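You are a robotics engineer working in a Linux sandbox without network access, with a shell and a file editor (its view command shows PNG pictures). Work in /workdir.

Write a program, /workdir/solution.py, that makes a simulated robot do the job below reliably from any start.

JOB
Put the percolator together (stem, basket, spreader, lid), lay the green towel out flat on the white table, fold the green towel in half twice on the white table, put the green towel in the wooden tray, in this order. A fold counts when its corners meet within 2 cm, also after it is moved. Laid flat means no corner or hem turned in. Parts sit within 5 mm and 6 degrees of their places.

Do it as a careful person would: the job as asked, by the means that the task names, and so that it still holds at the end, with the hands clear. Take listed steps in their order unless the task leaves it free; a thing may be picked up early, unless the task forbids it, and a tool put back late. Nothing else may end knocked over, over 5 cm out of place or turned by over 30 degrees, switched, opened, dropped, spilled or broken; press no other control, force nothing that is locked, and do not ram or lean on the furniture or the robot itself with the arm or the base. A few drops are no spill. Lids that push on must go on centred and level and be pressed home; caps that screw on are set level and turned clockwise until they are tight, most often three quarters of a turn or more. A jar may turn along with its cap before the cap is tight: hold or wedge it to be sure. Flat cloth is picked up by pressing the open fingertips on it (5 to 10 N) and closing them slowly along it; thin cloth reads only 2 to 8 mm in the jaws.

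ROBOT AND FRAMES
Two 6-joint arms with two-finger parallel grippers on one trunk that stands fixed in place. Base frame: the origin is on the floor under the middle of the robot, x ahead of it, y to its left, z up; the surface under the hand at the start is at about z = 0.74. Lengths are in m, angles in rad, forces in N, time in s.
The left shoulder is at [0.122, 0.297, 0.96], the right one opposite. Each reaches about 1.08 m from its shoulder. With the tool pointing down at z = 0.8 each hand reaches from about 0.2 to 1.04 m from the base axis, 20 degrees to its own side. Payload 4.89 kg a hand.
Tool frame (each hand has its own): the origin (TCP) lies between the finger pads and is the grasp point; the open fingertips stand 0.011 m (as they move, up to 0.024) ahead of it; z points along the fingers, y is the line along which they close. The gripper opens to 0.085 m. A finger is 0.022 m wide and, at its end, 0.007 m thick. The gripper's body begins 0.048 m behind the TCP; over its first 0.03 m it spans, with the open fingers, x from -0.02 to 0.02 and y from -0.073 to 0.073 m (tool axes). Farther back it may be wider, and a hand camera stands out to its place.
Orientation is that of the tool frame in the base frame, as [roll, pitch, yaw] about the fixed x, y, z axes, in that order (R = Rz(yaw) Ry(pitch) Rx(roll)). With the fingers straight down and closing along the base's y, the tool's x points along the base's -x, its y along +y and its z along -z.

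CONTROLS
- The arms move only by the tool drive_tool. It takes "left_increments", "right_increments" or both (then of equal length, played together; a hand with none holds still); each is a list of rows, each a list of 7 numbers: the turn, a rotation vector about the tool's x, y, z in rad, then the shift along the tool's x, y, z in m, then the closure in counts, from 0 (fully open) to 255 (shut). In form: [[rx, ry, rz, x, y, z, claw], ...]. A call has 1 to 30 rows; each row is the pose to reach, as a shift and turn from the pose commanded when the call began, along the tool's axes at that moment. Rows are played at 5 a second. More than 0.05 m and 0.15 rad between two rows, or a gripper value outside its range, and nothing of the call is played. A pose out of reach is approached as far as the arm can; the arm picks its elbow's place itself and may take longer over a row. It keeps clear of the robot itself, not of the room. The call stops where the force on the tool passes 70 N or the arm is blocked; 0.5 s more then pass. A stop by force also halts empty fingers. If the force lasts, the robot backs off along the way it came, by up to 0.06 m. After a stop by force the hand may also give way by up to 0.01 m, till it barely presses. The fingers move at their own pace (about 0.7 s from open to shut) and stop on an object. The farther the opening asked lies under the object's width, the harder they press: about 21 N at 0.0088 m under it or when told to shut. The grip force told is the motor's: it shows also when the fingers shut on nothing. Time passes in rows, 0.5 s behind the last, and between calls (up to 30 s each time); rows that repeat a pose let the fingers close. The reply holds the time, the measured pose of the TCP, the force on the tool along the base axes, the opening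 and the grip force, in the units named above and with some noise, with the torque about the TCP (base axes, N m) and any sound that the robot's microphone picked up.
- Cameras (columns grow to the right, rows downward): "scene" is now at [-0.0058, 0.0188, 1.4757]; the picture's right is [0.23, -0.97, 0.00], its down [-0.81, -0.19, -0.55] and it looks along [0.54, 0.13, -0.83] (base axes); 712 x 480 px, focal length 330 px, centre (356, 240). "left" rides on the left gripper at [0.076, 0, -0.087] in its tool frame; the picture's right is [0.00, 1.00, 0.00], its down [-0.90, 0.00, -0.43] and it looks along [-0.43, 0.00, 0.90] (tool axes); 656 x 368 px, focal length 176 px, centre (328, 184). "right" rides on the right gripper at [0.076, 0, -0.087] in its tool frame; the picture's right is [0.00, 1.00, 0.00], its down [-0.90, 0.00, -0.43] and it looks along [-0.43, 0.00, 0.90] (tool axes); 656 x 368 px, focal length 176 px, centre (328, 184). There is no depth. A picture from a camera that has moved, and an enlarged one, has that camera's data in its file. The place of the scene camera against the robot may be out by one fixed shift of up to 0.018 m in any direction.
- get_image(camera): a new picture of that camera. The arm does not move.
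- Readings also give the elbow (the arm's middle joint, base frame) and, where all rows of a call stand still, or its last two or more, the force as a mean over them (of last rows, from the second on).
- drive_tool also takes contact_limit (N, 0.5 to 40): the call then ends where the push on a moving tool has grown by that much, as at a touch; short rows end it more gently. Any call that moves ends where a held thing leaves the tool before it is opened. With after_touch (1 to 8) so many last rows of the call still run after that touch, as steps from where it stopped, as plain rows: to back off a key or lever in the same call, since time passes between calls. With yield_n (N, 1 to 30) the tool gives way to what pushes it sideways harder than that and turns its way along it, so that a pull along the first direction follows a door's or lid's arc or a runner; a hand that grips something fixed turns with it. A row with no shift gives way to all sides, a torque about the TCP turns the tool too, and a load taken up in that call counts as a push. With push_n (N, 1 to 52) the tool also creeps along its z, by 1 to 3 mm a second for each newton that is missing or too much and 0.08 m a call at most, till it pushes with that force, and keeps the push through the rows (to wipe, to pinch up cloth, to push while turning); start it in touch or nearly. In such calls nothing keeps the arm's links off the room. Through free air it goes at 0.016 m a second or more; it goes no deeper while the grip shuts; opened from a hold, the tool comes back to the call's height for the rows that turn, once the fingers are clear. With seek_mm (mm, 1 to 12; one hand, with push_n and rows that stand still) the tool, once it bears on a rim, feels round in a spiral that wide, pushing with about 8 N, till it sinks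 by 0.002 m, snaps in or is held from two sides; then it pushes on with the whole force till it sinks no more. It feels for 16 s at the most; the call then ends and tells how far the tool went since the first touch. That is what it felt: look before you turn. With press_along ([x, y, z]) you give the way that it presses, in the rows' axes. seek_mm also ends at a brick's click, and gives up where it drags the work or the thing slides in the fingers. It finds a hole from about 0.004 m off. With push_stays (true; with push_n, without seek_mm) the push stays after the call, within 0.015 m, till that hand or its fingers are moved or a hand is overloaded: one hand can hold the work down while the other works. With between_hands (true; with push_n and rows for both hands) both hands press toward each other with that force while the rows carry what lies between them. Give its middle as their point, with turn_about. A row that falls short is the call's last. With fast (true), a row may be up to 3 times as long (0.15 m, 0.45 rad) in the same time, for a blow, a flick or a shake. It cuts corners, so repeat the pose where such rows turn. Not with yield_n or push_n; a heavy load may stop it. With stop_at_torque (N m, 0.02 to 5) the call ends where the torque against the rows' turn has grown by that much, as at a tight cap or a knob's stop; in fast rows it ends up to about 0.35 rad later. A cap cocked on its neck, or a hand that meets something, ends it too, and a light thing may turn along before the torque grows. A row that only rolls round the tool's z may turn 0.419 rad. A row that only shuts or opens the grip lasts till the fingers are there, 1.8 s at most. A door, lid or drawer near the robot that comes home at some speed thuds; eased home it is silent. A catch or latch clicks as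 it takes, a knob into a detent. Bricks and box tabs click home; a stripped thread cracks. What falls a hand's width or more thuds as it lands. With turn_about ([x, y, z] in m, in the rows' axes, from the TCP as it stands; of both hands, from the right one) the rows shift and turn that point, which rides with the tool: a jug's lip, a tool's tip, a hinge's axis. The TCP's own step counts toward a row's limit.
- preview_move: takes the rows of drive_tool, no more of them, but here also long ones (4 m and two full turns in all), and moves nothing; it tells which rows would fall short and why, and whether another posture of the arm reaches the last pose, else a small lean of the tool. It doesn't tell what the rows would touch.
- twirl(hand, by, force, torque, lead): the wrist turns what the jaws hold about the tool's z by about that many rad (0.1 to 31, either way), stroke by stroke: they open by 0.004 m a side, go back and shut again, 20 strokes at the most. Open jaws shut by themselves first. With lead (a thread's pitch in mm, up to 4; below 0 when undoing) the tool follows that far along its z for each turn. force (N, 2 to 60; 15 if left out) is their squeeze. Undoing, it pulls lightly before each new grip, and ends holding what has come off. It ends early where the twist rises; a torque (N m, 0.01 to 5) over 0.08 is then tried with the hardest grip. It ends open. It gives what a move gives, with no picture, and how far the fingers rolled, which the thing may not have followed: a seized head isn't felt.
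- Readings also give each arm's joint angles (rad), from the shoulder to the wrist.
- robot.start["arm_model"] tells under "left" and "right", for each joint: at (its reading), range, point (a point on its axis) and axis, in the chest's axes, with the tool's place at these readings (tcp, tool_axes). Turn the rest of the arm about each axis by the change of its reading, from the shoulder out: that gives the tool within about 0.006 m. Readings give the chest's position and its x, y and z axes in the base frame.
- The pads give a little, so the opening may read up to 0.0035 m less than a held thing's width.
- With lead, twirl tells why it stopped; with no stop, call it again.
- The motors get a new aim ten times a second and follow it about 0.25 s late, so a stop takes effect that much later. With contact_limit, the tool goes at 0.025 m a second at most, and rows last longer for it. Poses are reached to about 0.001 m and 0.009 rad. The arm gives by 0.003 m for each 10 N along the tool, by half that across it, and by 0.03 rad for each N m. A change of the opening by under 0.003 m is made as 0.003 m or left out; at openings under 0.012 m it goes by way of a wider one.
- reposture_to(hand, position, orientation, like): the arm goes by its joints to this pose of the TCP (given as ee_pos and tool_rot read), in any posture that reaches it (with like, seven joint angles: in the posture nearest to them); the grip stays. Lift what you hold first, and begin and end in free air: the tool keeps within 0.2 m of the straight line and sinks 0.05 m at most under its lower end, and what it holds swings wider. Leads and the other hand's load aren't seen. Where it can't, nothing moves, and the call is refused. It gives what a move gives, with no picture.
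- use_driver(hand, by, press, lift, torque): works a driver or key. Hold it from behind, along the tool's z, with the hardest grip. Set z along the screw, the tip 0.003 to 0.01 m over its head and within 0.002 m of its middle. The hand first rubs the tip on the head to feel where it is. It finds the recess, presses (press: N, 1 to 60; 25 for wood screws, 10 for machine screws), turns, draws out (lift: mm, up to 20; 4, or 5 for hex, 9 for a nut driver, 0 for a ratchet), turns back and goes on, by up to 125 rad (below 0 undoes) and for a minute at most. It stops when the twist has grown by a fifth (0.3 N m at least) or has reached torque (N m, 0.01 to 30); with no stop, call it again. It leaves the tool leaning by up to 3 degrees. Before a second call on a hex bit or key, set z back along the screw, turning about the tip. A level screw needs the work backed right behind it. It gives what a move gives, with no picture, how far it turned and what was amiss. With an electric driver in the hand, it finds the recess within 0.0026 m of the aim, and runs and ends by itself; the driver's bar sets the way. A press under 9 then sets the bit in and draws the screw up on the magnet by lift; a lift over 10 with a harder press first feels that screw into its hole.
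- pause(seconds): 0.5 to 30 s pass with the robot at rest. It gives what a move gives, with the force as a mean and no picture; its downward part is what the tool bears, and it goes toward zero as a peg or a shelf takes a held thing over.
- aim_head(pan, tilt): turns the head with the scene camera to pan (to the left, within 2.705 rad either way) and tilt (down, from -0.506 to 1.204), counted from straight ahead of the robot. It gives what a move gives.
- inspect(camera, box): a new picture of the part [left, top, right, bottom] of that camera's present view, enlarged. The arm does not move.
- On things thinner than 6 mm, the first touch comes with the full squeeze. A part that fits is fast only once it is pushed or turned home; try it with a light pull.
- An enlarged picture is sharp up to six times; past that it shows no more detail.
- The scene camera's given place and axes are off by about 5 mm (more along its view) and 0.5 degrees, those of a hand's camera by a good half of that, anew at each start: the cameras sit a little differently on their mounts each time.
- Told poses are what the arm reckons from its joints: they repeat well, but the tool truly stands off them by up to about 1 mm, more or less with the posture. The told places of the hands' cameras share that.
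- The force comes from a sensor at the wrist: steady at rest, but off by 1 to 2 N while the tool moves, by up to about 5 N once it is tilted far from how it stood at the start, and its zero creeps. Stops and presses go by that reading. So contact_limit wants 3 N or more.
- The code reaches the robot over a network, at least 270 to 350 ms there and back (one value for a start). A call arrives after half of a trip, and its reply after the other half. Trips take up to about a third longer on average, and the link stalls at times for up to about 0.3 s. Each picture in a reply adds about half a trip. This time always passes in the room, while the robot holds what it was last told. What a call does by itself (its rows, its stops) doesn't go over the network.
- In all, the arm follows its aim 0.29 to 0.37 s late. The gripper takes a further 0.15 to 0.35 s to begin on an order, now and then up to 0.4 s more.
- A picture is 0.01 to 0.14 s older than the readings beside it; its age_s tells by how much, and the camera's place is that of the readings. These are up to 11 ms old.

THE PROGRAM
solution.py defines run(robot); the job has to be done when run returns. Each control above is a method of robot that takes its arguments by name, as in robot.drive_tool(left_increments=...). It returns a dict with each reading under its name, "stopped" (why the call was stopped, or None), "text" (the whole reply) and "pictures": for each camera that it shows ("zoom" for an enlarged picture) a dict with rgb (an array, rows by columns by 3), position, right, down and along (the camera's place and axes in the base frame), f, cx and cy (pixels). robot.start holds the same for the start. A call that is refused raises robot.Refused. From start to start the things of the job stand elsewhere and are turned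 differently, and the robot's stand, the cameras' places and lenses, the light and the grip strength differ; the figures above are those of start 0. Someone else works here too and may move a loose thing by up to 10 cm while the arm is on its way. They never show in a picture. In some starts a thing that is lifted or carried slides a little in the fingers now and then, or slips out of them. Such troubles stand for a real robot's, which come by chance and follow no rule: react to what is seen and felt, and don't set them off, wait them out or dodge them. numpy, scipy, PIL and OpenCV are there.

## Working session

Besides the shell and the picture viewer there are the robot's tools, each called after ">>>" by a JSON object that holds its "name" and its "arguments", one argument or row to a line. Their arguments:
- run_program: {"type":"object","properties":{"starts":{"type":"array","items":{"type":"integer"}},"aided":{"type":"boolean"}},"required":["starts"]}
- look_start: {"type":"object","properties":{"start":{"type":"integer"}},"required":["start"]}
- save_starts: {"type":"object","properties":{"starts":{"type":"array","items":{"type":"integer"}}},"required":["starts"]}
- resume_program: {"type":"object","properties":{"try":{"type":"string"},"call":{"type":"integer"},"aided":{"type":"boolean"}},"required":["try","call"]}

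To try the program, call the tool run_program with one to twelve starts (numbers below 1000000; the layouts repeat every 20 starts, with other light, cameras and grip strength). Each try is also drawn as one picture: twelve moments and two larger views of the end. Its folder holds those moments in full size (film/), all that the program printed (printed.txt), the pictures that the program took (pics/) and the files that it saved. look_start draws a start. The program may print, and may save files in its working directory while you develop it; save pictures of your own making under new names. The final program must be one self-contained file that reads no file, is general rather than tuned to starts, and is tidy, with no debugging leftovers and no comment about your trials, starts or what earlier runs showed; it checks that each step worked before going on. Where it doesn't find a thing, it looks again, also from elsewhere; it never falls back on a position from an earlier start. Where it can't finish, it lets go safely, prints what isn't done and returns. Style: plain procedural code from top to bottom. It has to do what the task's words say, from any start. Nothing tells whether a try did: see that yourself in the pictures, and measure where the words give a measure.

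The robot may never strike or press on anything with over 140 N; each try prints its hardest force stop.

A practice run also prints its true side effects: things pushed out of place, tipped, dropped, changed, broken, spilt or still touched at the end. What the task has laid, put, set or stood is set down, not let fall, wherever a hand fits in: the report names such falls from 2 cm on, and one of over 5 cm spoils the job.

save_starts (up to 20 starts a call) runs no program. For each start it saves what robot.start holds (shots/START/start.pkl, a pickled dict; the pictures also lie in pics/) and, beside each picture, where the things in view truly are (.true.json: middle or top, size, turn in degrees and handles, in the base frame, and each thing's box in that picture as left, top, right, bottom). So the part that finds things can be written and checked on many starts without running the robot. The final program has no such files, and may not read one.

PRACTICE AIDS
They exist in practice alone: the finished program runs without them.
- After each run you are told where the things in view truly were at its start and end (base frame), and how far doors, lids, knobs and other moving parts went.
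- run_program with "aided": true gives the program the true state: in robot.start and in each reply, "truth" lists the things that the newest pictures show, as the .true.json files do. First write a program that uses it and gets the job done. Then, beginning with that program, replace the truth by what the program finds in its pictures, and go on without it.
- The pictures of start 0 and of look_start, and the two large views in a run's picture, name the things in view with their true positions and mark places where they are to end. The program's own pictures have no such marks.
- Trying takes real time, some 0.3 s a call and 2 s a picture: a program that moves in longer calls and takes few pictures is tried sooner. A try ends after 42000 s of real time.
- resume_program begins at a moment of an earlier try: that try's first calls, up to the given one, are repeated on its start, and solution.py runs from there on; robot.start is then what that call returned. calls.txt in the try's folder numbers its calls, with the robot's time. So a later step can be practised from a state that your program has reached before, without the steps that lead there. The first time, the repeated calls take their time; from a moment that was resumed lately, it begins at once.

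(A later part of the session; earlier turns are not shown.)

```bash
cd /workdir && cat src/d_cloth_seeing.py; cat src/b_seeing.py
```

```text
# ---------------------------------------------------------------- seeing the towel
# The towel is checked. Along two of its hems runs the edge of a green stripe; the other two are white.

LONG, SHORT, PERIOD, STRIPE = 0.459, 0.301, 0.04, 0.017
GREEN_HEM, WHITE_HEM = -0.003, 0.02  # from such a hem to the middle of the nearest stripe
CELL = 0.002


def clear_of_things(xy):
    """How far points lie inside the bare part of the table."""
    return np.minimum(inset(S['table'], xy), -np.maximum(inset(S['board'], xy), inset(S['tray'], xy)))


def dye_map(pics, z=TABLE + 0.002):
    """A map of the towel's dye, each cell from the camera most nearly over it: 0 for white, 0.6 in a stripe, 1 where stripes cross."""
    dye, slant = 0.0, np.inf
    for pic in pics:
        rgb, seen, xy = plan_view(pic, S['table']['at'], TABLE_SIZE, CELL, z)
        seen &= inset(S['board'], xy) < -0.008
        r, g, b = np.log(rgb + 6).transpose(2, 0, 1)
        hue = 1.6 * g - r - 0.6 * b
        hue = np.maximum(seen * (hue - np.median(hue[seen] if seen.any() else hue)), -0.03).astype(np.float32)
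        ground = cv2.blur(cv2.morphologyEx(cv2.blur(hue, (5, 5)), cv2.MORPH_OPEN, np.ones((27, 27))), (15, 15))
        here_slant = np.where(seen, np.linalg.norm(xy - pic['position'][:2], axis=2), np.inf)
        dye, slant = np.where(here_slant < slant, hue - ground, dye), np.minimum(here_slant, slant)
    full = max(0.4, np.percentile(dye[dye > 0.1], 90)) if np.any(dye > 0.1) else 1.0
    dye = np.interp(dye / full, [0.06, 0.18, 0.35, 0.85], [0, 0.6, 0.7, 1]).astype(np.float32)
    _, patch = cv2.connectedComponents(cv2.dilate((dye > 0.4).astype(np.uint8), np.ones((11, 11))))
    crossings = np.bincount(patch[dye > 0.9], minlength=patch.max() + 1)
    dye *= crossings[patch] > max(30, 0.1 * crossings.max())
    covered = cv2.morphologyEx((dye > 0.35).astype(np.uint8), cv2.MORPH_CLOSE, cv2.getStructuringElement(cv2.MORPH_ELLIPSE, (19, 19)))
    return {'dye': dye, 'known': np.isfinite(slant), 'xy': xy, 'points': xy[dye > 0.45], 'spread': covered.sum() * CELL ** 2 / (LONG * SHORT)}


def dye_at(cloth, xy, layer='dye'):
    return sample(np.asarray(cloth[layer], np.float32), ((xy - cloth['xy'][0, 0]) / CELL + 0.5)[..., ::-1])


def weave(a, b, firsts):
    """The dye at distances a and b inside two hems."""
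    sa, sb = [np.clip((STRIPE / 2 - np.abs((t - first + PERIOD / 2) % PERIOD - PERIOD / 2)) / 0.004 + 0.5, 0, 1) for t, first in zip((a, b), firsts)]
    return (np.clip(np.minimum(a, b) / 0.004 + 0.5, 0, 1) * (0.6 * (sa + sb) - 0.2 * sa * sb)).astype(np.float32)


def find_corners(cloth, least=0.55):
    """Corners that lie open on the table, best first. Seen from a corner, the cloth lies left of its first hem."""
    points = cloth['points']
    if len(points) < 20:
        return []
    t = np.arange(-14, 29) * CELL
    a, b = np.meshgrid(t, t, indexing='ij')
    weight = (np.exp(-(a * a + b * b) / (2 * 0.03 ** 2)) * np.where(np.minimum(a, b) < 0, 2, 1)).astype(np.float32)
    models = [weave(a, b, (i, j)) for i in (GREEN_HEM, WHITE_HEM) for j in (GREEN_HEM, WHITE_HEM)]
    rough = []
    for turn in np.radians(np.arange(0, 360, 6)):
        U = np.array([heading(turn), perp(heading(turn))])
        spans = [np.arange(along.min() - 0.06, along.max() + 0.07, CELL) for along in (points @ U.T).T]
        grid = np.dstack(np.meshgrid(*spans, indexing='ij')) @ U
        dye = dye_at(cloth, grid)
        power = cv2.matchTemplate(dye * dye, weight, cv2.TM_CCORR)
        for kind, model in enumerate(models):
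            score = (2 * cv2.matchTemplate(dye, weight * model, cv2.TM_CCORR) - power) / (weight * model ** 2).sum()
            rows, cols = np.nonzero((score == cv2.dilate(score, np.ones((15, 15)))) & (score > 0.25))
            rough += [(score[r, c], kind, grid[r + 14, c + 14], turn) for r, c in zip(rows, cols)]
    tried, found = [], []
    for rigid, kind, at, turn in sorted(rough, key=lambda r: -r[0]):
        if len(tried) < 30 and all(k != kind or apart(at, p) > 0.012 for k, p in tried):
            tried.append((kind, at))
            scale = np.sqrt(weight / (weight * models[kind] ** 2).sum())

            def misses(x):
                u, v = x[4] * heading(x[2]), x[5] * heading(x[3])
                gaps = scale * (dye_at(cloth, at + 0.03 * x[:2] + a[..., None] * u + b[..., None] * v) - models[kind])
                return np.append(gaps, 0.35 * np.array([x[3] - x[2] - QUARTER, x[4] - 1, x[5] - 1, 2 * max(0, x[4] - 1), 2 * max(0, x[5] - 1)]))
            best = least_squares(lambda x: misses(x + [-1, -1, turn - 1, turn + QUARTER - 1, 0, 0]), np.ones(6), diff_step=0.02, max_nfev=12)
            x = best.x + [-1, -1, turn - 1, turn + QUARTER - 1, 0, 0]
            found.append({'at': at + 0.03 * x[:2], 'hems': [heading(x[2]), heading(x[3])], 'score': 0.6 * (1 - 2 * best.cost) + 0.4 * rigid, 'fit': rigid, 'kind': kind})
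    corners = []
    for corner in sorted(found, key=lambda c: -c['score']):
        seen = dye_at(cloth, corner['at'] + 0.015 * np.mgrid[-1:2, -1:2].T, 'known').mean() > 0.85
        if seen and corner['score'] > least and all(apart(corner['at'], c['at']) > 0.035 for c in corners):
            corners.append(corner)
    return corners


def far_tip(cloth, origin):
    """The cloth's farthest end from a point, told like a corner; for where no corner lies open."""
    points = cloth['points']
    end = points[np.linalg.norm(points - origin, axis=1).argmax()]
    inward = bearing(points[np.linalg.norm(points - end, axis=1) < 0.06].mean(0) - end)
    return {'at': end, 'hems': [heading(inward - 0.4), heading(inward + 0.4)], 'score': 0.5}


def open_hems(corners):
    """The pairs of corners with a whole hem between them, each with that hem's length."""
    pairs = [(a, b, b['at'] - a['at']) for a in corners for b in corners]
    return [(a, b, size) for a, b, d in pairs for size in (LONG, SHORT)
            if -0.045 < np.linalg.norm(d) - size < 0.015 and min(a['hems'][0] @ unit(d), -b['hems'][1] @ unit(d)) > 0.92]


def soft(image, width):
    return cv2.GaussianBlur(np.asarray(image, np.float32), (0, 0), width / CELL)


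def fit_sheet(cloth):
    """Lays the whole towel's weave onto the map. Gives its rectangle, with its 'rim' (the hems, counter-clockwise and a long
    one first, as twenty points each from the corner on) and the 'flaws' at these points: over 1 where something is turned in."""
    a, b = np.meshgrid(*[np.arange(-0.02, size + 0.021, CELL) for size in (LONG, SHORT)], indexing='ij')
    within = np.clip(np.minimum(LONG - a, SHORT - b) / 0.004 + 0.5, 0, 1).astype(np.float32)
    middle, _, rough = cv2.minAreaRect(cloth['points'].astype(np.float32))
    wide = np.dstack(np.meshgrid(*[np.arange(-0.08, size + 0.081, CELL) - size / 2 for size in (LONG, SHORT)], indexing='ij'))
    models, best = [within * weave(a, b, (i, j)) for i in (GREEN_HEM, LONG - GREEN_HEM) for j in (GREEN_HEM, SHORT - GREEN_HEM)], (-1,)
    for turn in np.radians(rough + np.add.outer([0, 90], np.arange(-12, 13, 2))).ravel():
        U = np.array([heading(turn), perp(heading(turn))])
        grid = middle + 0.985 * wide @ U
        for model in models:
            _, score, _, (col, row) = cv2.minMaxLoc(cv2.matchTemplate(dye_at(cloth, grid), model, cv2.TM_CCOEFF_NORMED))
            best = max(best, (score, model, U, grid[row:row + a.shape[0], col:col + a.shape[1]]), key=lambda t: t[0])
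    _, model, U, place = best
    slopes = np.gradient(soft(model, 0.004), CELL)
    for width in np.geomspace(0.07, 0.018, 16):
        gap = soft(model - dye_at(cloth, place), 0.004)
        place = place + np.dstack([soft(g * gap, width) / (soft(g * g, width) + 60) for g in slopes]) @ U
    dye = dye_at(cloth, place)
    found = np.minimum(cv2.dilate(dye, np.ones((3, 3))), model)
    ends = np.array([[0, 0], [LONG, 0], [LONG, SHORT], [0, SHORT]])
    rim = ends[:, None] + np.linspace(0, 1, 21)[:-1, None] * (np.roll(ends, -1, 0) - ends)[:, None]
    cells = ((rim + 0.02) / CELL + 0.5)[..., ::-1]
    tips, hems = [sample(1 - (soft(found, width) + 0.005) / (soft(model, width) + 0.005), cells) for width in (0.006, 0.011)]
    rim = sample(place.astype(np.float32), cells)
    short = np.array([LONG, SHORT] * 2) - np.linalg.norm(np.roll(rim[:, 0], -1, 0) - rim[:, 0], axis=1)
    flaws = np.maximum(hems / 0.55, np.maximum(short, np.roll(short, 1))[:, None] / 0.034 * (np.arange(20) == 0))
    flaws[:, 0] = np.maximum(flaws[:, 0], tips[:, 0] / 0.42)
    dbg_sheet(rim, tips, hems, short)
    return {'at': rim[::2, 10].mean(0), 'turn': bearing(rim[2, 10] - rim[0, 10]) - QUARTER, 'size': np.array([LONG, SHORT]), 'rim': rim, 'flaws': flaws}
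# ---------------------------------------------------------------- pictures

def project(pic, points):
    d = np.asarray(points, float) - pic['position']
    depth = np.maximum(d @ pic['along'], 0.01)
    return np.stack([pic['cx'] + pic['f'] * (d @ pic['right']) / depth, pic['cy'] + pic['f'] * (d @ pic['down']) / depth], -1)


def remounted(pic, mount):
    """The picture with its camera shifted and turned by a correction given in the camera's own axes."""
    A = np.array([pic['right'], pic['down'], pic['along']]).T
    right, down, along = (A @ Rot.from_rotvec(mount[3:]).as_matrix()).T
    return dict(pic, position=pic['position'] + A @ mount[:3], right=right, down=down, along=along)


def picture(hand, centre=None, radius=0.0):
    """A picture from a hand's camera: whole, or enlarged to what lies within radius of a point."""
    if centre is None:
        pic = S['robot'].get_image(camera=hand)['pictures'][hand]
    else:
        q, lens = measured(hand), S['lens'][hand]
        R, size = axes(q), np.array(lens['rgb'].shape[1::-1], float)
        camera = dict(lens, position=q[:3] + R @ lens['position'], **{k: R @ lens[k] for k in ('right', 'down', 'along')})
        uv = project(camera, [centre + radius * np.append(heading(a), 0) for a in np.arange(12) * np.pi / 6])
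        low, high = np.clip([uv.min(0), uv.max(0)], 0, size)
        half = size / 2 * np.clip(((high - low) / size).max(), 1 / 5, 0.99)
        middle = np.clip((low + high) / 2, half, size - half)
        pic = S['robot'].inspect(camera=hand, box=[int(v) for v in (*(middle - half), *(middle + half))])['pictures']['zoom']
    pic = remounted(dict(pic, position=np.asarray(pic['position'])), S['mount'][hand])
    dbg_picture(pic)
    return pic


def camera_over(hand, xy, z, yaw, free=room):
    """The pose that puts the hand's camera over a point, or as near to that as the arm has room for."""
    return within_reach(hand, pose(np.asarray(xy) + 0.076 * heading(yaw), z, yaw), free)


def sample(image, uv):
    uv = np.asarray(uv - 0.5, np.float32)
    return cv2.remap(image, uv[..., 0], uv[..., 1], cv2.INTER_LINEAR)


def open_view(pic, uv):
    """Which of these points lie in the picture and clear of the hand's own open fingers."""
    h, w = pic['rgb'].shape[:2]
    side, down = np.abs(uv[..., 0] - pic['cx']) / pic['f'], (uv[..., 1] - pic['cy']) / pic['f']
    hand = (down > 0.1) & (side < 0.55 + 1.25 * (down - 0.1)) & ((side > 0.27) | (down > 0.53))
    return (uv[..., 0] > 1) & (uv[..., 0] < w - 1) & (uv[..., 1] > 1) & (uv[..., 1] < h - 1) & ~hand


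def plan_view(pic, middle, size, cell, z, turn=0.0):
    """A picture laid onto a level plane, rows along heading(turn): its colours, what of it is seen, and each cell's place."""
    a, b = [(np.arange(n) - (n - 1) / 2) * cell for n in np.round(np.array(size) / cell).astype(int)]
    xy = middle + a[:, None, None] * heading(turn) + b[None, :, None] * perp(heading(turn))
    uv = np.clip(project(pic, np.dstack([xy, np.full(xy.shape[:2], z)])), -9, 9999)
    blur = max(0.4, 0.4 * pic['f'] * cell / (pic['position'][2] - z))
    return sample(cv2.GaussianBlur(pic['rgb'].astype(np.float32), (0, 0), blur), uv), open_view(pic, uv), xy


def mosaic(pics, middle, size, cell, z):
    """Maps of a level plane, mostly from the camera that looks most straight down: 'edges' (complex numbers that
    turn twice as fast as the edge does), 'tint' (greener than red, beside the table) and 'holes' (dark spots)."""
    maps, total = {'edges': 0, 'tint': 0, 'holes': 0}, 0.02
    for pic in pics:
        rgb, seen, xy = plan_view(pic, middle, size, cell, z)
        if not seen.any():
            continue
        tone = np.log(rgb + 40)
        slope = (cv2.Sobel(tone, cv2.CV_32F, 0, 1) + 1j * cv2.Sobel(tone, cv2.CV_32F, 1, 0)) / 8
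        slant = np.linalg.norm(xy - pic['position'][:2], axis=2) / (pic['position'][2] - z)
        weight = cv2.erode(seen.astype(np.uint8), np.ones((5, 5))) / (1 + slant ** 2) ** 3
        hue, grey = tone[..., 1] - tone[..., 0], cv2.blur(tone.mean(2), (3, 3))
        maps['edges'] += weight * (slope * slope).sum(2) / ((np.abs(slope) ** 2).sum(2) + 0.02 ** 2)
        maps['tint'] += weight * (hue - np.median(hue[seen]))
        maps['holes'] += weight * (cv2.morphologyEx(grey, cv2.MORPH_CLOSE, np.ones((7, 7))) - grey)
        total += weight
    return {'xy': xy, 'cell': cell, **{k: m / total for k, m in maps.items()}}


# ---------------------------------------------------------------- finding shapes by their edges
# A shape is its edges' points and tangents in its own frame. Its place is
# [x, y, z of its base, slope of its axis toward x, toward y, turn about the axis].

def circles(*rings):
    """The shape made of level circles, each given as (radius, height)."""
    points, tangents = [], []
    for radius, height in rings:
        a = np.linspace(0, 2 * np.pi, int(16 + 1600 * radius), endpoint=False)
        points.append(np.stack([radius * np.cos(a), radius * np.sin(a), height + 0 * a], 1))
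        tangents.append(np.stack([-np.sin(a), np.cos(a), 0 * a], 1))
    return np.concatenate(points), np.concatenate(tangents)


def rectangle(size):
    """The shape made of a level rectangle's sides, without their ends."""
    t, (x, y) = np.linspace(-0.45, 0.45, 60)[:, None], np.eye(3)[:2]
    sides = [(s * a * (a[:2] @ size) / 2 + t * b * (b[:2] @ size), b + 0 * t) for a, b in ((x, y), (y, x)) for s in (1, -1)]
    return tuple(np.concatenate(part) for part in zip(*sides))


def axes_at(place):
    z = unit([place[3], place[4], 1.0])
    x = unit(np.cross([0, 1, 0], z))
    return np.array([x, np.cross(z, x), z]).T @ Rot.from_euler('z', place[5]).as_matrix()


def shape_scores(maps, shape, turn=0.0):
    """For every cell of a mosaic, how well the shape centred there lies on the edges."""
    points, tangents = [(part[:, :2] @ [1, 1j]) * np.exp(1j * turn) for part in shape]
    cells = np.round(np.array([points.real, points.imag]) / maps['cell']).astype(int)
    n = np.abs(cells).max(1) + 3
    kernel = np.zeros(2 * n + 1, complex)
    np.add.at(kernel, tuple(cells + n[:, None]), -tangents.conj() ** 2 / len(points))
    kernel = cv2.GaussianBlur(kernel.real, (0, 0), 0.7) + 1j * cv2.GaussianBlur(kernel.imag, (0, 0), 0.7)
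    return fftconvolve(maps['edges'], kernel[::-1, ::-1], 'same').real


def find_rectangle(maps, size, turns, filled=None):
    """The best place and turn for a rectangle of this size, by its edges and by what fills it."""
    best, xy = {'score': -1.0}, maps['xy']
    for turn in turns:
        score = shape_scores(maps, rectangle(size), turn)
        if filled is not None:
            area = inset({'at': xy.mean((0, 1)), 'turn': turn, 'size': size}, xy) > 0
            score = (score + fftconvolve(filled, area / area.sum(), 'same')) / 2
        if score.max() > best['score']:
            best = {'score': score.max(), 'at': xy.reshape(-1, 2)[score.argmax()], 'turn': turn, 'size': np.array(size)}
    return best


def outline(pic, shape, place):
    """Where a shape's points lie in a picture, and the edges' normals there."""
    uv, ahead = [project(pic, place[:3] + points @ axes_at(place).T) for points in (shape[0], shape[0] + 1e-4 * shape[1])]
    return uv, (ahead - uv)[:, ::-1] * [1, -1] / np.linalg.norm(ahead - uv, axis=1, keepdims=True)


def nearest_edges(slopes, uv, normals, reach):
    """The edge nearest to each point along its normal, and whether there is one within reach pixels."""
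    t = np.arange(-reach - 1, reach + 1.01, 0.5)
    gx, gy = [sample(g, uv[:, None] + t[None, :, None] * normals[:, None]) for g in slopes]
    nx, ny = normals[:, 0, None, None], normals[:, 1, None, None]
    across, along = np.linalg.norm(gx * nx + gy * ny, axis=2), np.linalg.norm(gy * nx - gx * ny, axis=2)
    a, b, c = across[:, :-2], across[:, 1:-1], across[:, 2:]
    peak = (b >= a) & (b > c) & (b > 0.01) & (along[:, 1:-1] < 0.5 * b)
    i, k = np.arange(len(uv)), (peak * np.minimum(b, 0.06) * np.exp(-(t[1:-1] / (reach + 1)) ** 2)).argmax(1)
    a, b, c = a[i, k], b[i, k], c[i, k]
    return uv + (t[k + 1] + 0.25 * (c - a) / np.maximum(2 * b - a - c, 1e-6))[:, None] * normals, peak[i, k]


def fit_shape(shape, pic, slopes, place, slack):
    """Lays a shape onto the edges next to it. slack tells how far each number of its place may be out.
    Gives the place and the share of the shape's points that lie on an edge."""
    spread = np.diag(np.pad(slack, (0, 6 - len(slack))))[np.flatnonzero(slack)]
    change = np.zeros(len(spread))
    for reach in (5, 3, 2, 2):
        uv, normals = outline(pic, shape, place + change @ spread)
        edges, found = nearest_edges(slopes, uv, normals, reach)

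        def misses(x):
            gaps = ((outline(pic, shape, place + x @ spread)[0] - edges) * normals).sum(1)
            return np.concatenate([gaps[found], 0.5 * x])
        best = least_squares(misses, change, loss='cauchy', f_scale=0.3 * reach, max_nfev=12)
        change = best.x
    return place + change @ spread, (np.abs(best.fun[:-len(change)]) < 0.8).sum() / len(uv)


def edges_of(pic):
    """A picture's slopes, and its edges as vectors that turn twice as fast as their normals."""
    tone = np.log(cv2.GaussianBlur(pic['rgb'].astype(np.float32), (0, 0), 0.9) + 40)
    gx, gy = slopes = [cv2.Sobel(tone, cv2.CV_32F, dx, 1 - dx, scale=1 / 8) for dx in (1, 0)]
    strength = (gx * gx + gy * gy).sum(2) + 0.02 ** 2
    return slopes, cv2.GaussianBlur(np.dstack([(gx * gx - gy * gy).sum(2) / strength, 2 * (gx * gy).sum(2) / strength]), (0, 0), 1.2)


def find_shape(shape, pic, guesses, span, slack):
    """Searches a picture for a shape within span (level, upright) of some guesses at its place, and fits it."""
    slopes, field = edges_of(pic)
    step = 3 * apart(pic['position'], guesses[0][:3] + shape[0].mean(0)) / pic['f']
    level, upright = [np.arange(-(s // d), s // d + 1) * d for s, d in zip(span, (step, 2.5 * step))]
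    shifts = np.stack(np.meshgrid(level, level, upright), -1).reshape(-1, 3)
    starts = []
    for guess in guesses:
        nx, ny = outline(pic, shape, guess)[1].T
        points = guess[:3] + shape[0] @ axes_at(guess).T
        scores = np.concatenate([(sample(field, project(pic, points + part[:, None])) * np.stack([nx * nx - ny * ny, 2 * nx * ny], 1)).sum((1, 2))
                                 for part in np.array_split(shifts, len(shifts) // 4000 + 1)])
        starts += [(scores[k], shifted(guess, shifts[k])) for k in np.argsort(scores)[-2:]]
    starts = sorted(starts, key=lambda s: -s[0])[:5]
    return max((fit_shape(shape, pic, slopes, start, slack) for _, start in starts), key=lambda fit: fit[1])


def calibrate(hand, shape, place, radius, views, prepare=dict):
    """Finds how the hand's camera truly sits, from views of a level shape of known height. Gives the shape's place."""
    seen = []
    for offset, z, yaw in views:
        move({hand: camera_over(hand, place[:2] + offset, z, yaw)}, width=0.085)
        pic = prepare(picture(hand, place[:3] + shape[0].mean(0), radius))
        found, share = find_shape(shape, pic, [place], (0.014, 0.015), [0.01, 0.01, 0.01, 0.02, 0.02, 0.03])
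        dbg('  view', found - place, share)
        if share > 0.45:
            seen.append((pic, *outline(pic, shape, found)))
    if len(seen) < len(views) - 1:
        return None
    spread = np.diag([0.01, 0.01, 0, 0, 0, 0.03] + [0.003] * 3 + [0.006] * 3)[[0, 1, *range(5, 12)]]

    def misses(x):
        change = x @ spread
        gaps = [((outline(remounted(pic, change[6:]), shape, place + change[:6])[0] - uv) * normals).sum(1) for pic, uv, normals in seen]
        return np.concatenate([*(g * 2 / math.sqrt(len(g)) for g in gaps), 0.7 * x])
    best = least_squares(misses, np.zeros(len(spread)))
    miss = math.sqrt((best.fun[:-len(spread)] ** 2).sum() / len(seen)) / 2
    dbg('calibrated', hand, best.x @ spread, miss)
    if miss > 2:
        return None
    S['mount'][hand] = S['mount'][hand] + (best.x @ spread)[6:]
    return place + (best.x @ spread)[:6]


# ---------------------------------------------------------------- the table, the draining board and the tray

TABLE_SIZE, BOARD_SIZE, TRAY_SIZE = (0.82, 1.27), (0.35, 0.25), (0.3, 0.225)
BOARD, TRAY_RIM = TABLE + 0.009, TABLE + 0.028
ANY_TURN = np.radians(np.arange(-90, 90, 3))


def wood_only(pic):
    """The picture with wood in one even shade and all else in another."""
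    tone = np.log(cv2.GaussianBlur(pic['rgb'].astype(np.float32), (0, 0), 0.6) + 20)
    hue = tone[..., 0] - tone[..., 1]
    wood = np.clip((hue - np.median(hue[tone[..., 1] > np.percentile(tone[..., 1], 70)])) / 0.16 - 0.15, 0, 1)
    return dict(pic, rgb=np.dstack([120 + 40 * wood] * 3))


def find_furniture():
    """Finds the table, the draining board and the tray in the pictures from high above. True if all are there."""
    pics = [remounted(pic, S['mount'][hand]) for hand, pic in S['survey']]
    maps = mosaic(pics, np.array([0.7, 0.1]), (1.4, 2.0), 0.005, TABLE)
    S['table'] = find_rectangle(maps, TABLE_SIZE, np.radians(np.arange(-8, 8.1)))
    maps = mosaic(pics, S['table']['at'], TABLE_SIZE, 0.004, BOARD)
    S['board'] = find_rectangle(maps, BOARD_SIZE, ANY_TURN, maps['tint'] > 0.04)
    maps = mosaic(pics, S['table']['at'], TABLE_SIZE, 0.004, TRAY_RIM)
    S['tray'] = find_rectangle(maps, TRAY_SIZE, ANY_TURN, maps['tint'] < -0.1)
    dbg_furniture()
    return S['table']['score'] > 0.25 and S['board']['score'] > 0.45 and S['tray']['score'] > 0.6


def survey():
    """Looks over the whole table, and trues the right hand's camera on the tray's rim."""
    S['survey'] = []
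    for x in (0.47, 0.62, 0.36):
        move({h: [at_height(here(h), max(here(h)[2], 1.1)), pose((x, y), 1.2)] for h, y in zip(HANDS, (0.35, -0.2))}, width=0.085)
        S['survey'] += [(h, picture(h)) for h in HANDS]
        if find_furniture():
            break
    else:
        raise Unfinished('the table, the draining board and the tray were not all found')
    views = [((-0.04, 0.0), 1.12, 0), ((0.0, 0.05), 0.98, -QUARTER), ((-0.03, 0.0), 0.98, 0), ((0.0, -0.05), 0.98, QUARTER), ((0.06, 0.0), 1.04, 1.6 * QUARTER)]
    calibrate('right', rectangle(TRAY_SIZE), np.array([*S['tray']['at'], TRAY_RIM, 0, 0, S['tray']['turn']]), 0.2, views, wood_only)
```

```bash
cd /workdir && cat src/c_percolator.py src/c_stem.py
```

```text
# ---------------------------------------------------------------- the percolator
# rings: the circular edges. top: the height of the rod, tube, hub or knob that the part is held by; thick: its
# diameter; deep: how far the fingers reach down it; lean: how far they may lean; seat: its base over the pot's.

PARTS = {
    'pot': {'rings': [(0.0508, 0.13), (0.047, 0.13)], 'top': 0.13},
    'stem': {'rings': [(0.0451, 0.0024)], 'top': 0.124, 'thick': 0.007, 'deep': 0.03, 'lean': 0.55, 'seat': 0.004},
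    'basket': {'rings': [(0.0409, 0.04), (0.0379, 0.04), (0.0074, 0.04), (0.0044, 0.04)],
               'top': 0.04, 'thick': 0.015, 'deep': 0.018, 'lean': 0.35, 'seat': 0.064},
    'spreader': {'rings': [(0.0427, 0.0027), (0.0085, 0.016), (0.0042, 0.016)],
                 'top': 0.016, 'thick': 0.017, 'deep': 0.0105, 'lean': 0.25, 'seat': 0.104},
    'lid': {'rings': [(0.0517, 0.008), (0.0125, 0.0314)], 'top': 0.037, 'thick': 0.026, 'deep': 0.014, 'lean': 0.35, 'seat': 0.123},
}
ORDER = ('stem', 'basket', 'spreader', 'lid')
ROD_RINGS = [(0.009, 0.0616), (0.004, 0.122), (0.0026, 0.124)]
LOOSE = [0.01, 0.01, 0.01, 0.1, 0.1]
OVER_POT = 0.95


def shape_of(name):
    return circles(*PARTS[name]['rings'])


def point_on(place, height):
    return place[:3] + height * axes_at(place)[:, 2]


def seat_of(name, raised=0.0):
    return np.array([*point_on(S['pot'], PARTS[name]['seat'] + raised), *S['pot'][3:]])


def tipped(place, pivot, turn):
    """A place turned about a point by a rotation vector."""
    R = Rot.from_rotvec(turn).as_matrix()
    z = R @ axes_at(place)[:, 2]
    return np.array([*(pivot + R @ (place[:3] - pivot)), z[0] / z[2], z[1] / z[2], 0])


def carried(place, q0, q1):
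    """Where a held part goes as the hand goes from one pose to another."""
    return shifted(tipped(place, q0[:3], Rot.from_matrix(axes(q1) @ axes(q0).T).as_rotvec()), q1[:3] - q0[:3])


def carrying_to(q, place, goal):
    """The pose that brings a part, held at pose q, from its place to another."""
    a, b = axes_at(place)[:, 2], axes_at(goal)[:, 2]
    R = Rot.from_rotvec(unit(np.cross(a, b)) * math.acos(min(1, a @ b))).as_matrix()
    return pose_of(goal[:3] + R @ (q[:3] - place[:3]), R @ axes(q), q[3])


def part_scores(name, pics, middle, size):
    """For every cell round a point, how much it looks like this part standing there."""
    rings = PARTS[name]['rings']
    score = shape_scores(mosaic(pics, middle, size, 0.002, BOARD + rings[0][1]), circles(rings[0]))
    maps = mosaic(pics, middle, size, 0.002, BOARD + (0.016 if name == 'stem' else rings[-1][1]))
    hole, knob = [cv2.dilate(np.clip(m, 0, 1), np.ones((5, 5))) for m in (maps['holes'] / 0.4, -maps['tint'] / 0.25)]
    mark = {'pot': score, 'stem': 1 - np.maximum(hole, knob), 'basket': hole, 'spreader': hole, 'lid': knob}[name]
    return score * (0.6 + 0.6 * mark) * (inset(S['table'], maps['xy']) > 0), maps['xy']


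def overview(names, wide=False):
    """Looks over the draining board, or more widely round it, and notes these parts' rough places."""
    pics, middle, scores = [], S['board']['at'], {}
    for offset in ((-0.1, -0.09), (-0.1, 0.08), (0.12, 0.08), (0.12, -0.09)) + wide * ((0.3, 0.0), (0.2, -0.27), (-0.05, -0.27)):
        travel('left', camera_over('left', middle + offset, 1.08, -QUARTER), 1.08)
        pics.append(picture('left', np.append(middle + offset - [0, 0.02], BOARD), 0.18))
    for name in names:
        scores[name], xy = part_scores(name, pics, middle, (1.0, 1.0) if wide else (0.7, 0.6))
    free = np.ones(xy.shape[:2]) if 'pot' in names else np.linalg.norm(xy - S['pot'][:2], axis=2) > 0.06
    while scores:
        name = max(scores, key=lambda n: (scores[n] * free).max())
        score = scores.pop(name) * free
        S[name] = np.array([*xy.reshape(-1, 2)[score.argmax()], BOARD, 0, 0, 0])
        free = free * (np.linalg.norm(xy - S[name][:2], axis=2) > 0.06)
        dbg('  overview', name, S[name][:2], score.max())


def look_aslant(point, radius, side):
    """A picture of a point from above and a little from the robot's side (-1) or the far side (1)."""
    z = max(S['over'], point[2] + 0.06)
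    travel('left', camera_over('left', point[:2] + [0.38 * side * (z + 0.087 - point[2]), 0], z, -QUARTER), z)
    return picture('left', point, radius)


def locate(name, guess, rise=0.005):
    """The exact place of a part that stands near a guess, once two views agree on it; else None."""
    (radius, height), last = PARTS[name]['rings'][0], None
    for tries, side in enumerate((1, -1, 0.7, -0.7)):
        centre = point_on(guess, height)
        guesses = [guess] + [tipped(guess, centre, 0.17 * np.append(heading(k * QUARTER), 0)) for k in range(4)]
        place, share = find_shape(shape_of(name), look_aslant(centre, radius + 0.035, side), guesses, (0.022, rise), LOOSE)
        dbg_part('  seen', name, place, share)
        if share < 0.45:
            if tries and last is None:
                break
        elif last is not None and max(apart(point_on(place, height), point_on(last, height)) / 0.0015, apart(place[3:], last[3:]) / 0.03) < tries + 1:
            return (place + last) / 2
        else:
            guess = last = place
    return None


def find_part(name, others=()):
    """Finds a part where it last was, or else anywhere near the draining board."""
    for tries in range(5):
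        if tries and not (name == 'stem' and tries % 2 == 0 and raise_stem()):
            overview([name, *others], wide=tries > 1)
        place = locate(name, S[name])
        if place is not None:
            if np.hypot(*place[3:5]) < 0.035:
                place = np.array([*point_on(place, PARTS[name]['rings'][0][1])[:2], place[2], 0, 0, 0])
            S[name] = place
            return
    raise Unfinished(f'the {name} was not found standing on the table')


def seated(name):
    """How far beside the pot's axis a part sits, if it does sit on its seat; else None."""
    rings = ROD_RINGS if name == 'stem' else PARTS[name]['rings']
    for side in (1, -1):
        pic = look_aslant(point_on(S['pot'], 0.125), 0.07, side * 0.7)
        pot, pot_share = find_shape(shape_of('pot'), pic, [S['pot']], (0.004, 0), [0.01, 0.01])
        place, share = find_shape(circles(*rings), pic, [seat_of(name)], (0.004, 0.003 * (name != 'stem')), [0.003] * 2 + [0.003, 0.03, 0.03] * (name != 'stem'))
        hub_share = find_shape(circles(*rings[-2 + (name == 'lid'):]), pic, [place], (0, 0), [0.0005] * 2)[1]
        offset = place[:3] - seat_of(name)[:3] - (pot - S['pot'])[:3] * (name != 'lid')
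        dbg_part('  seated', name, place, share)
        dbg('    offset', offset, 'hub', hub_share, 'pot', pot[:2] - S['pot'][:2], pot_share)
        if share > 0.5 and hub_share > 0.35 and (name == 'lid' or pot_share > 0.45) and np.linalg.norm(offset) < 0.004 and apart(place[3:5], S['pot'][3:5]) < 0.07:
            return offset * [1, 1, 0]
    return None


def grip_pose(name, place, yaw, lean):
    """The pose that holds a part by its top, the jaws closing square to its axis and leaning about that line."""
    part = PARTS[name]
    R = axes_at(place) @ axes(pose((0, 0), 0, yaw)) @ Rot.from_euler('y', lean).as_matrix()
    deep = part['deep'] - 0.011 * abs(math.sin(lean))
    return pose_of(point_on(place, part['top'] - deep / 2) + (deep / 2 - fingertips(part['thick'])) * R[:, 2], R, yaw)


def choose_grip(name):
    """The most upright grip on a part that leaves the arm room and keeps the hand off the pot."""
    def cost(yaw, lean):
        q = grip_pose(name, S[name], yaw, lean)
        crowded = max(0, 0.025 - off_pot(*body('left', q), 0.06, 0.13)) * (apart(S[name][:2], S['pot'][:2]) > 0.04)
        return 40 * max(0, 0.022 - room('left', q)) + 20 * crowded + abs(lean) + 0.03 * abs(yaw + QUARTER)
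    leans = np.linspace(-1, 1, 11) * PARTS[name]['lean']
    yaw, lean = min(((yaw, lean) for yaw in np.radians(np.arange(-135, 181, 15)) for lean in leans), key=lambda g: cost(*g))
    dbg('  grip', name, yaw, lean, cost(yaw, lean), room('left', grip_pose(name, S[name], yaw, lean)))
    return grip_pose(name, S[name], yaw, lean)


def holds(name):
    return abs(opening('left') - PARTS[name]['thick']) < 0.005


def let_go(name, up=UP):
    set_jaws('left', PARTS[name]['thick'] + 0.014)
    move({'left': shifted(here('left'), (PARTS[name]['deep'] + 0.025) * up)}, step=0.02)
    S['over'] = OVER_POT
    move({'left': at_height(here('left'), max(here('left')[2], OVER_POT))}, width=0.085)


def pick_up(name):
    """Takes hold of a part and lifts it a little. Gives its place in the hand, or None."""
    part, place, grip = PARTS[name], S[name], choose_grip(name)
    S['grip'] = grip
    up = axes_at(place)[:, 2] if name == 'basket' else UP
    travel('left', shifted(grip, (part['deep'] + 0.02) * up), OVER_POT + 0.01, step=0.035)
    radius, height = part['rings'][0]
    again, share = find_shape(shape_of(name), picture('left', point_on(place, height), radius + 0.015), [place], (0.005, 0), [0.01, 0.01])
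    dbg_part('  before the grip', name, again, share)
    if share > 0.3 and apart(again[:2], place[:2]) < 0.003:
        set_jaws('left', part['thick'] + 0.02)
        if move({'left': grip}, step=0.005, contact_limit=5) or apart(here('left')[:3], grip[:3]) < 0.003:
            set_jaws('left', 0)
            q = measured('left')
            if holds(name) and move({'left': shifted(here('left'), 0.02 * up)}, step=0.01) and holds(name):
                S['over'] = max(OVER_POT, point_on(S['pot'], 0.16)[2] + q[2] - place[2])
                return carried(place, q, measured('left'))
    let_go(name, up)
    return None


def put_in(name, held, offset):
    """Brings the held part over the pot, looks at both, and lowers it onto its seat.
    Gives whether it got there, and where the part now is."""
    part, q = PARTS[name], measured('left')
    hover = PARTS['pot']['top'] + 0.025 - part['seat']
    for _ in range(5):
        travel('left', carrying_to(q, held, shifted(seat_of(name, hover), 0.015 * heading(q[3]))), S['over'], step=0.03)
        held, q = carried(held, q, measured('left')), measured('left')
        if not holds(name):
            break
        pic = picture('left', (point_on(held, part['rings'][0][1]) + point_on(S['pot'], 0.13)) / 2, 0.075)
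        pivot, hinge = point_on(held, part['top'] - part['deep'] / 2), axes(q)[:, 1]
        seen, share = find_shape(shape_of(name), pic, [tipped(held, pivot, a * hinge) for a in np.arange(-3, 4) * 0.1], (0.008, 0.008), LOOSE)
        pot, pot_share = find_shape(shape_of('pot'), pic, [S['pot']], (0.004, 0), [0.01, 0.01])
        dbg('  in hand #%d' % S['n'], seen - held, share, 'pot', pot[:2] - S['pot'][:2], pot_share)
        if share < 0.3:
            break
        held, slid = seen, apart(seen[:3], held[:3]) > 0.004 or apart(seen[3:], held[3:]) > 0.06
        if pot_share < 0.2 or apart(pot[:2], S['pot'][:2]) > 0.002:
            find_part('pot')
            continue
        if slid:
            continue
        aims = [carrying_to(q, held, shifted(seat_of(name, raised), offset)) for raised in (hover - 0.017, hover - 0.037, 0.005, -0.006)]
        move({'left': aims[0]}, step=0.01)
        if name in ('spreader', 'lid') or (move({'left': aims[1]}, step=0.002, contact_limit=3) and move({'left': aims[2]}, step=0.005, contact_limit=3)):
            move({'left': aims[3]}, step=0.002, contact_limit=4)
        if name != 'stem' and here('left')[2] > aims[2][2] - 0.002:
            play({'left': [(here('left'), 0)] * 3}, push_n=10, seek_mm=3, press_along=[float(v) for v in -axes(here('left'))[2]])
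        elif name == 'lid':
            move({'left': shifted(here('left'), -0.006 * UP)}, step=0.001, contact_limit=10)
        held, q = carried(held, q, measured('left')), measured('left')
        dbg('  lowered to', held[:3] - seat_of(name)[:3], S['last']['left_force'])
        if held[2] - seat_of(name)[2] < 0.003:
            return True, held
    return False, held


def put_back(name, held):
    """Sets a held part down where it was taken from."""
    goal = carrying_to(S['grip'], carried(held, measured('left'), S['grip']), S[name])
    travel('left', shifted(goal, 0.03 * UP), S['over'], step=0.03)
    move({'left': shifted(goal, -0.005 * UP)}, step=0.003, contact_limit=4)


def fit_in(name, offset):
    """Puts one part on its seat, and gives how far beside the pot's axis it then sits."""
    later = ORDER[ORDER.index(name) + 1:]
    crooked = None
    for _ in range(6):
        if crooked is None:
            find_part(name, later)
        else:
            S[name], crooked = crooked, None
        held = pick_up(name)
        if held is None:
            continue
        home, held = put_in(name, held, offset)
        if not home and holds(name):
            put_back(name, held)
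        let_go(name)
        if not home:
            find_part('pot')
        sits = seated(name)
        if sits is not None:
            return sits
        if home and name != 'stem':
            crooked = locate(name, seat_of(name, 0.02), rise=0.025)
    raise Unfinished(f'the {name} is not on its seat')


def assemble():
    S['over'] = OVER_POT
    views = [((0.04, 0.0), 0.95, -QUARTER), ((-0.07, 0.0), 0.96, 0), ((0.0, -0.11), 1.06, 0), ((0.0, -0.07), 0.96, QUARTER),
             ((0.08, 0.0), 1.02, 2 * QUARTER), ((0.0, 0.09), 1.0, 2 * QUARTER)]
    for tries in range(3):
        overview(['pot', *ORDER], wide=tries > 0)
        S['pot'][2] = BOARD if inset(S['board'], S['pot'][:2]) > 0 else TABLE
        pot = calibrate('left', shape_of('pot'), S['pot'], 0.075, views)
        if pot is not None:
            break
    else:
        raise Unfinished('the pot was not found')
    S['pot'], offset = pot * [1, 1, 1, 0, 0, 0], np.zeros(3)
    find_furniture()
    for name in ORDER:
        offset = fit_in(name, offset * (name != 'lid'))
        dbg('DONE', name)
    S['assembled'] = True


# ---------------------------------------------------------------- a stem that has fallen over
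# It lies on its foot's rim and its tip. The place of such a stem is under the middle of its foot, with the tip toward x.

FALLEN, FALLEN_FOOT = Rot.from_euler('y', 1.9).as_matrix(), 0.0427 * UP


def fallen_stem(every=1):
    points, tangents = circles((0.0451, 0.001))
    rod = np.array([[0, y, z] for y in (-0.004, 0.004) for z in np.linspace(0.03, 0.12, 22)])
    return np.vstack([points, rod])[::every] @ FALLEN.T + FALLEN_FOOT, np.vstack([tangents, 0 * rod + UP])[::every] @ FALLEN.T


def off_parts(xy):
    return np.min([np.linalg.norm(xy - S[name][:2], axis=-1) for name in ('pot', *ORDER[1:])], 0)


def search_fallen_stem(pics):
    """The three places round the draining board that look most like the fallen stem in all these pictures."""
    spots = S['board']['at'] + np.mgrid[-0.2:0.46:0.005, -0.3:0.3:0.005].reshape(2, -1).T
    spots = spots[(off_parts(spots) > 0.05) & (inset(S['table'], spots) > 0.02)]
    spots = np.column_stack([spots, np.interp(inset(S['board'], spots), [-0.03, 0], [TABLE, BOARD])])
    turns = [np.array([0, 0, 0, *(dip * heading(a)), a]) for a in np.radians(np.arange(0, 360, 6)) for dip in (-0.03, 0.09)]
    views = [(pic, edges_of(pic)[1], open_view(pic, project(pic, spots + FALLEN_FOOT))) for pic in pics]
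    scores, places = np.zeros((len(turns), len(spots))), []
    for k, turn in enumerate(turns):
        points, tangents = [part @ axes_at(turn).T for part in fallen_stem(4)]
        support, total = 0, 0.5
        for pic, field, seen in views:
            uv, ahead = [project(pic, spots[:, None] + p) for p in (points, points + 1e-4 * tangents)]
            sight = spots + FALLEN_FOOT - pic['position']
            weight = (seen * np.abs(sight @ np.cross(tangents[0], tangents[5])) / np.linalg.norm(sight, axis=1))[:, None]
            support -= weight * (sample(field, uv) @ [1, 1j] * np.exp(-2j * np.angle((ahead - uv) @ [1, 1j]))).real
            total += weight
        scores[k] = np.tanh(4 * support / total).mean(1)
    for _ in range(3):
        k, i = np.unravel_index(scores.argmax(), scores.shape)
        places.append(shifted(turns[k], spots[i]))
        dbg('  fallen?', places[-1], scores.max())
        scores[:, np.linalg.norm(spots - spots[i], axis=1) < 0.04] = -1
    return places


def find_fallen_stem():
    """The middle of the fallen stem's foot and the point on its rod to take it by, once two close views agree; else None."""
    pics, seen = [], []
    for offset in ((-0.08, -0.1), (-0.05, 0.1), (0.07, 0.1), (0.2, 0.1), (0.32, 0.0), (0.18, -0.1), (0.1, -0.02)):
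        travel('left', camera_over('left', S['board']['at'] + offset, 1.02, 0), 1.02)
        pics.append(picture('left'))
    for guess in search_fallen_stem(pics):
        middle = guess[:3] + [*(0.05 * heading(guess[5])), 0.04]
        for k in (1, -1, 0):
            travel('left', camera_over('left', middle[:2] - 0.05 * heading(guess[5] + k), OVER_POT + 0.02, 0), OVER_POT)
            guesses = [shifted(guess, [0, 0, 0, 0, 0, a]) for a in (-0.08, 0, 0.08)]
            place, share = find_shape(fallen_stem(), picture('left', middle, 0.1), guesses, (0.01, 0), [0.01, 0.01, 0.002, 0.02, 0.02, 0.1])
            points = place[:3] + (FALLEN_FOOT + np.outer([0, 0.085], FALLEN[:, 2])) @ axes_at(place).T
            dbg('  fallen #%d' % S['n'], *points, share)
            if share > 0.45:
                for earlier in seen:
                    if apart(points[1], earlier[1]) < 0.008:
                        return (points + earlier) / 2
                seen.append(points)
    return None


def raise_stem():
    """Finds the fallen stem, takes it by its rod and stands it on a free spot. Where the hand has no room to lean,
    it first moves the stem. True if it was stood up."""
    def free(hand, q):
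        return min(room(hand, q), off_pot(*body(hand, q), 0.06, 0.13), 0.025)
    for _ in range(3):
        lying = find_fallen_stem()
        if lying is None:
            break
        foot, rod = lying
        way, A = unit((rod - foot)[:2]), Rot.from_euler('yz', [math.acos(unit(rod - foot)[2]), bearing(rod - foot)]).as_matrix()

        def grip_at(yaw, lean, aside):
            q = pose((0, 0), 0, yaw, aside * perp(way) - lean * way)
            return shifted(q, rod + (0.008 - SHUT) * axes(q)[:, 2])
        grips = [(wrap(bearing(way) + flip), lean, aside) for flip in (np.pi, 0) for lean in np.arange(-0.25, 0.6, 0.1) for aside in (0, -0.25, 0.25)]
        yaw, lean, aside = max(grips, key=lambda g: 60 * free('left', grip_at(*g)) + g[1] - abs(g[2]) - 0.45 * (heading(g[0]) @ way > 0))
        grip, stand = grip_at(yaw, lean, aside), lean > 0.1
        tilt, options = (max(0.25, 0.6 - lean) if stand else 1.9), []
        spots = S['board']['at'] + np.mgrid[0:0.31:0.02, -0.08:0.1:0.02].reshape(2, -1).T
        for spot in spots[(off_parts(spots) > 0.115) & (np.abs(inset(S['board'], spots)) > 0.045)]:
            for turn in np.arange(16) * np.pi / 8:
                B = Rot.from_euler('yz', [tilt, turn]).as_matrix()
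                base = np.array([*spot, BOARD if inset(S['board'], spot) > 0 else TABLE])
                q = pose_of(base + 0.045 * math.sin(tilt) * UP + B @ A.T @ (grip[:3] - foot), B @ A.T @ axes(grip), 0)
                later = pose(spot, 0.87, -QUARTER) if stand else pose(q[:2], q[2], wrap(turn + np.pi), -0.4 * heading(turn))
                path = [q, later] + [at_height(grip + t * (q - grip), 1.0) for t in (0.3, 0.6, 1)]
                options.append((min(off_parts(q[:2]) - 0.08, *(free('left', p) for p in path)) - 0.002 * abs(q[3] - grip[3]), q, base))
        worth, goal, base = max(options, key=lambda o: o[0], default=(-1, 0, 0))
        dbg('  raise', yaw, lean, aside, free('left', grip), worth, goal, base)
        if min(worth, free('left', grip)) < -0.012:
            break
        back = -axes(grip)[:, 2]
        travel('left', shifted(grip, 0.04 * back), 0.98, width=0.035, step=0.03)
        move({'left': grip}, step=0.005, contact_limit=5)
        set_jaws('left', 0)
        dbg_snap('left', 'rod')
        if holds('stem') and travel('left', shifted(goal, 0.03 * UP), 1.0, step=0.02, turn=0.1):
            move({'left': shifted(goal, -0.003 * UP)}, step=0.003, contact_limit=3)
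            dbg_snap('left', 'down')
            S['stem'] = np.array([*base, 0, 0, 0])
        set_jaws('left', 0.03)
        move({'left': shifted(here('left'), -0.08 * axes(here('left'))[:, 2])}, step=0.01)
        move({'left': at_height(here('left'), 1.0)}, width=0.085)
        if stand:
            return True
    return False
```

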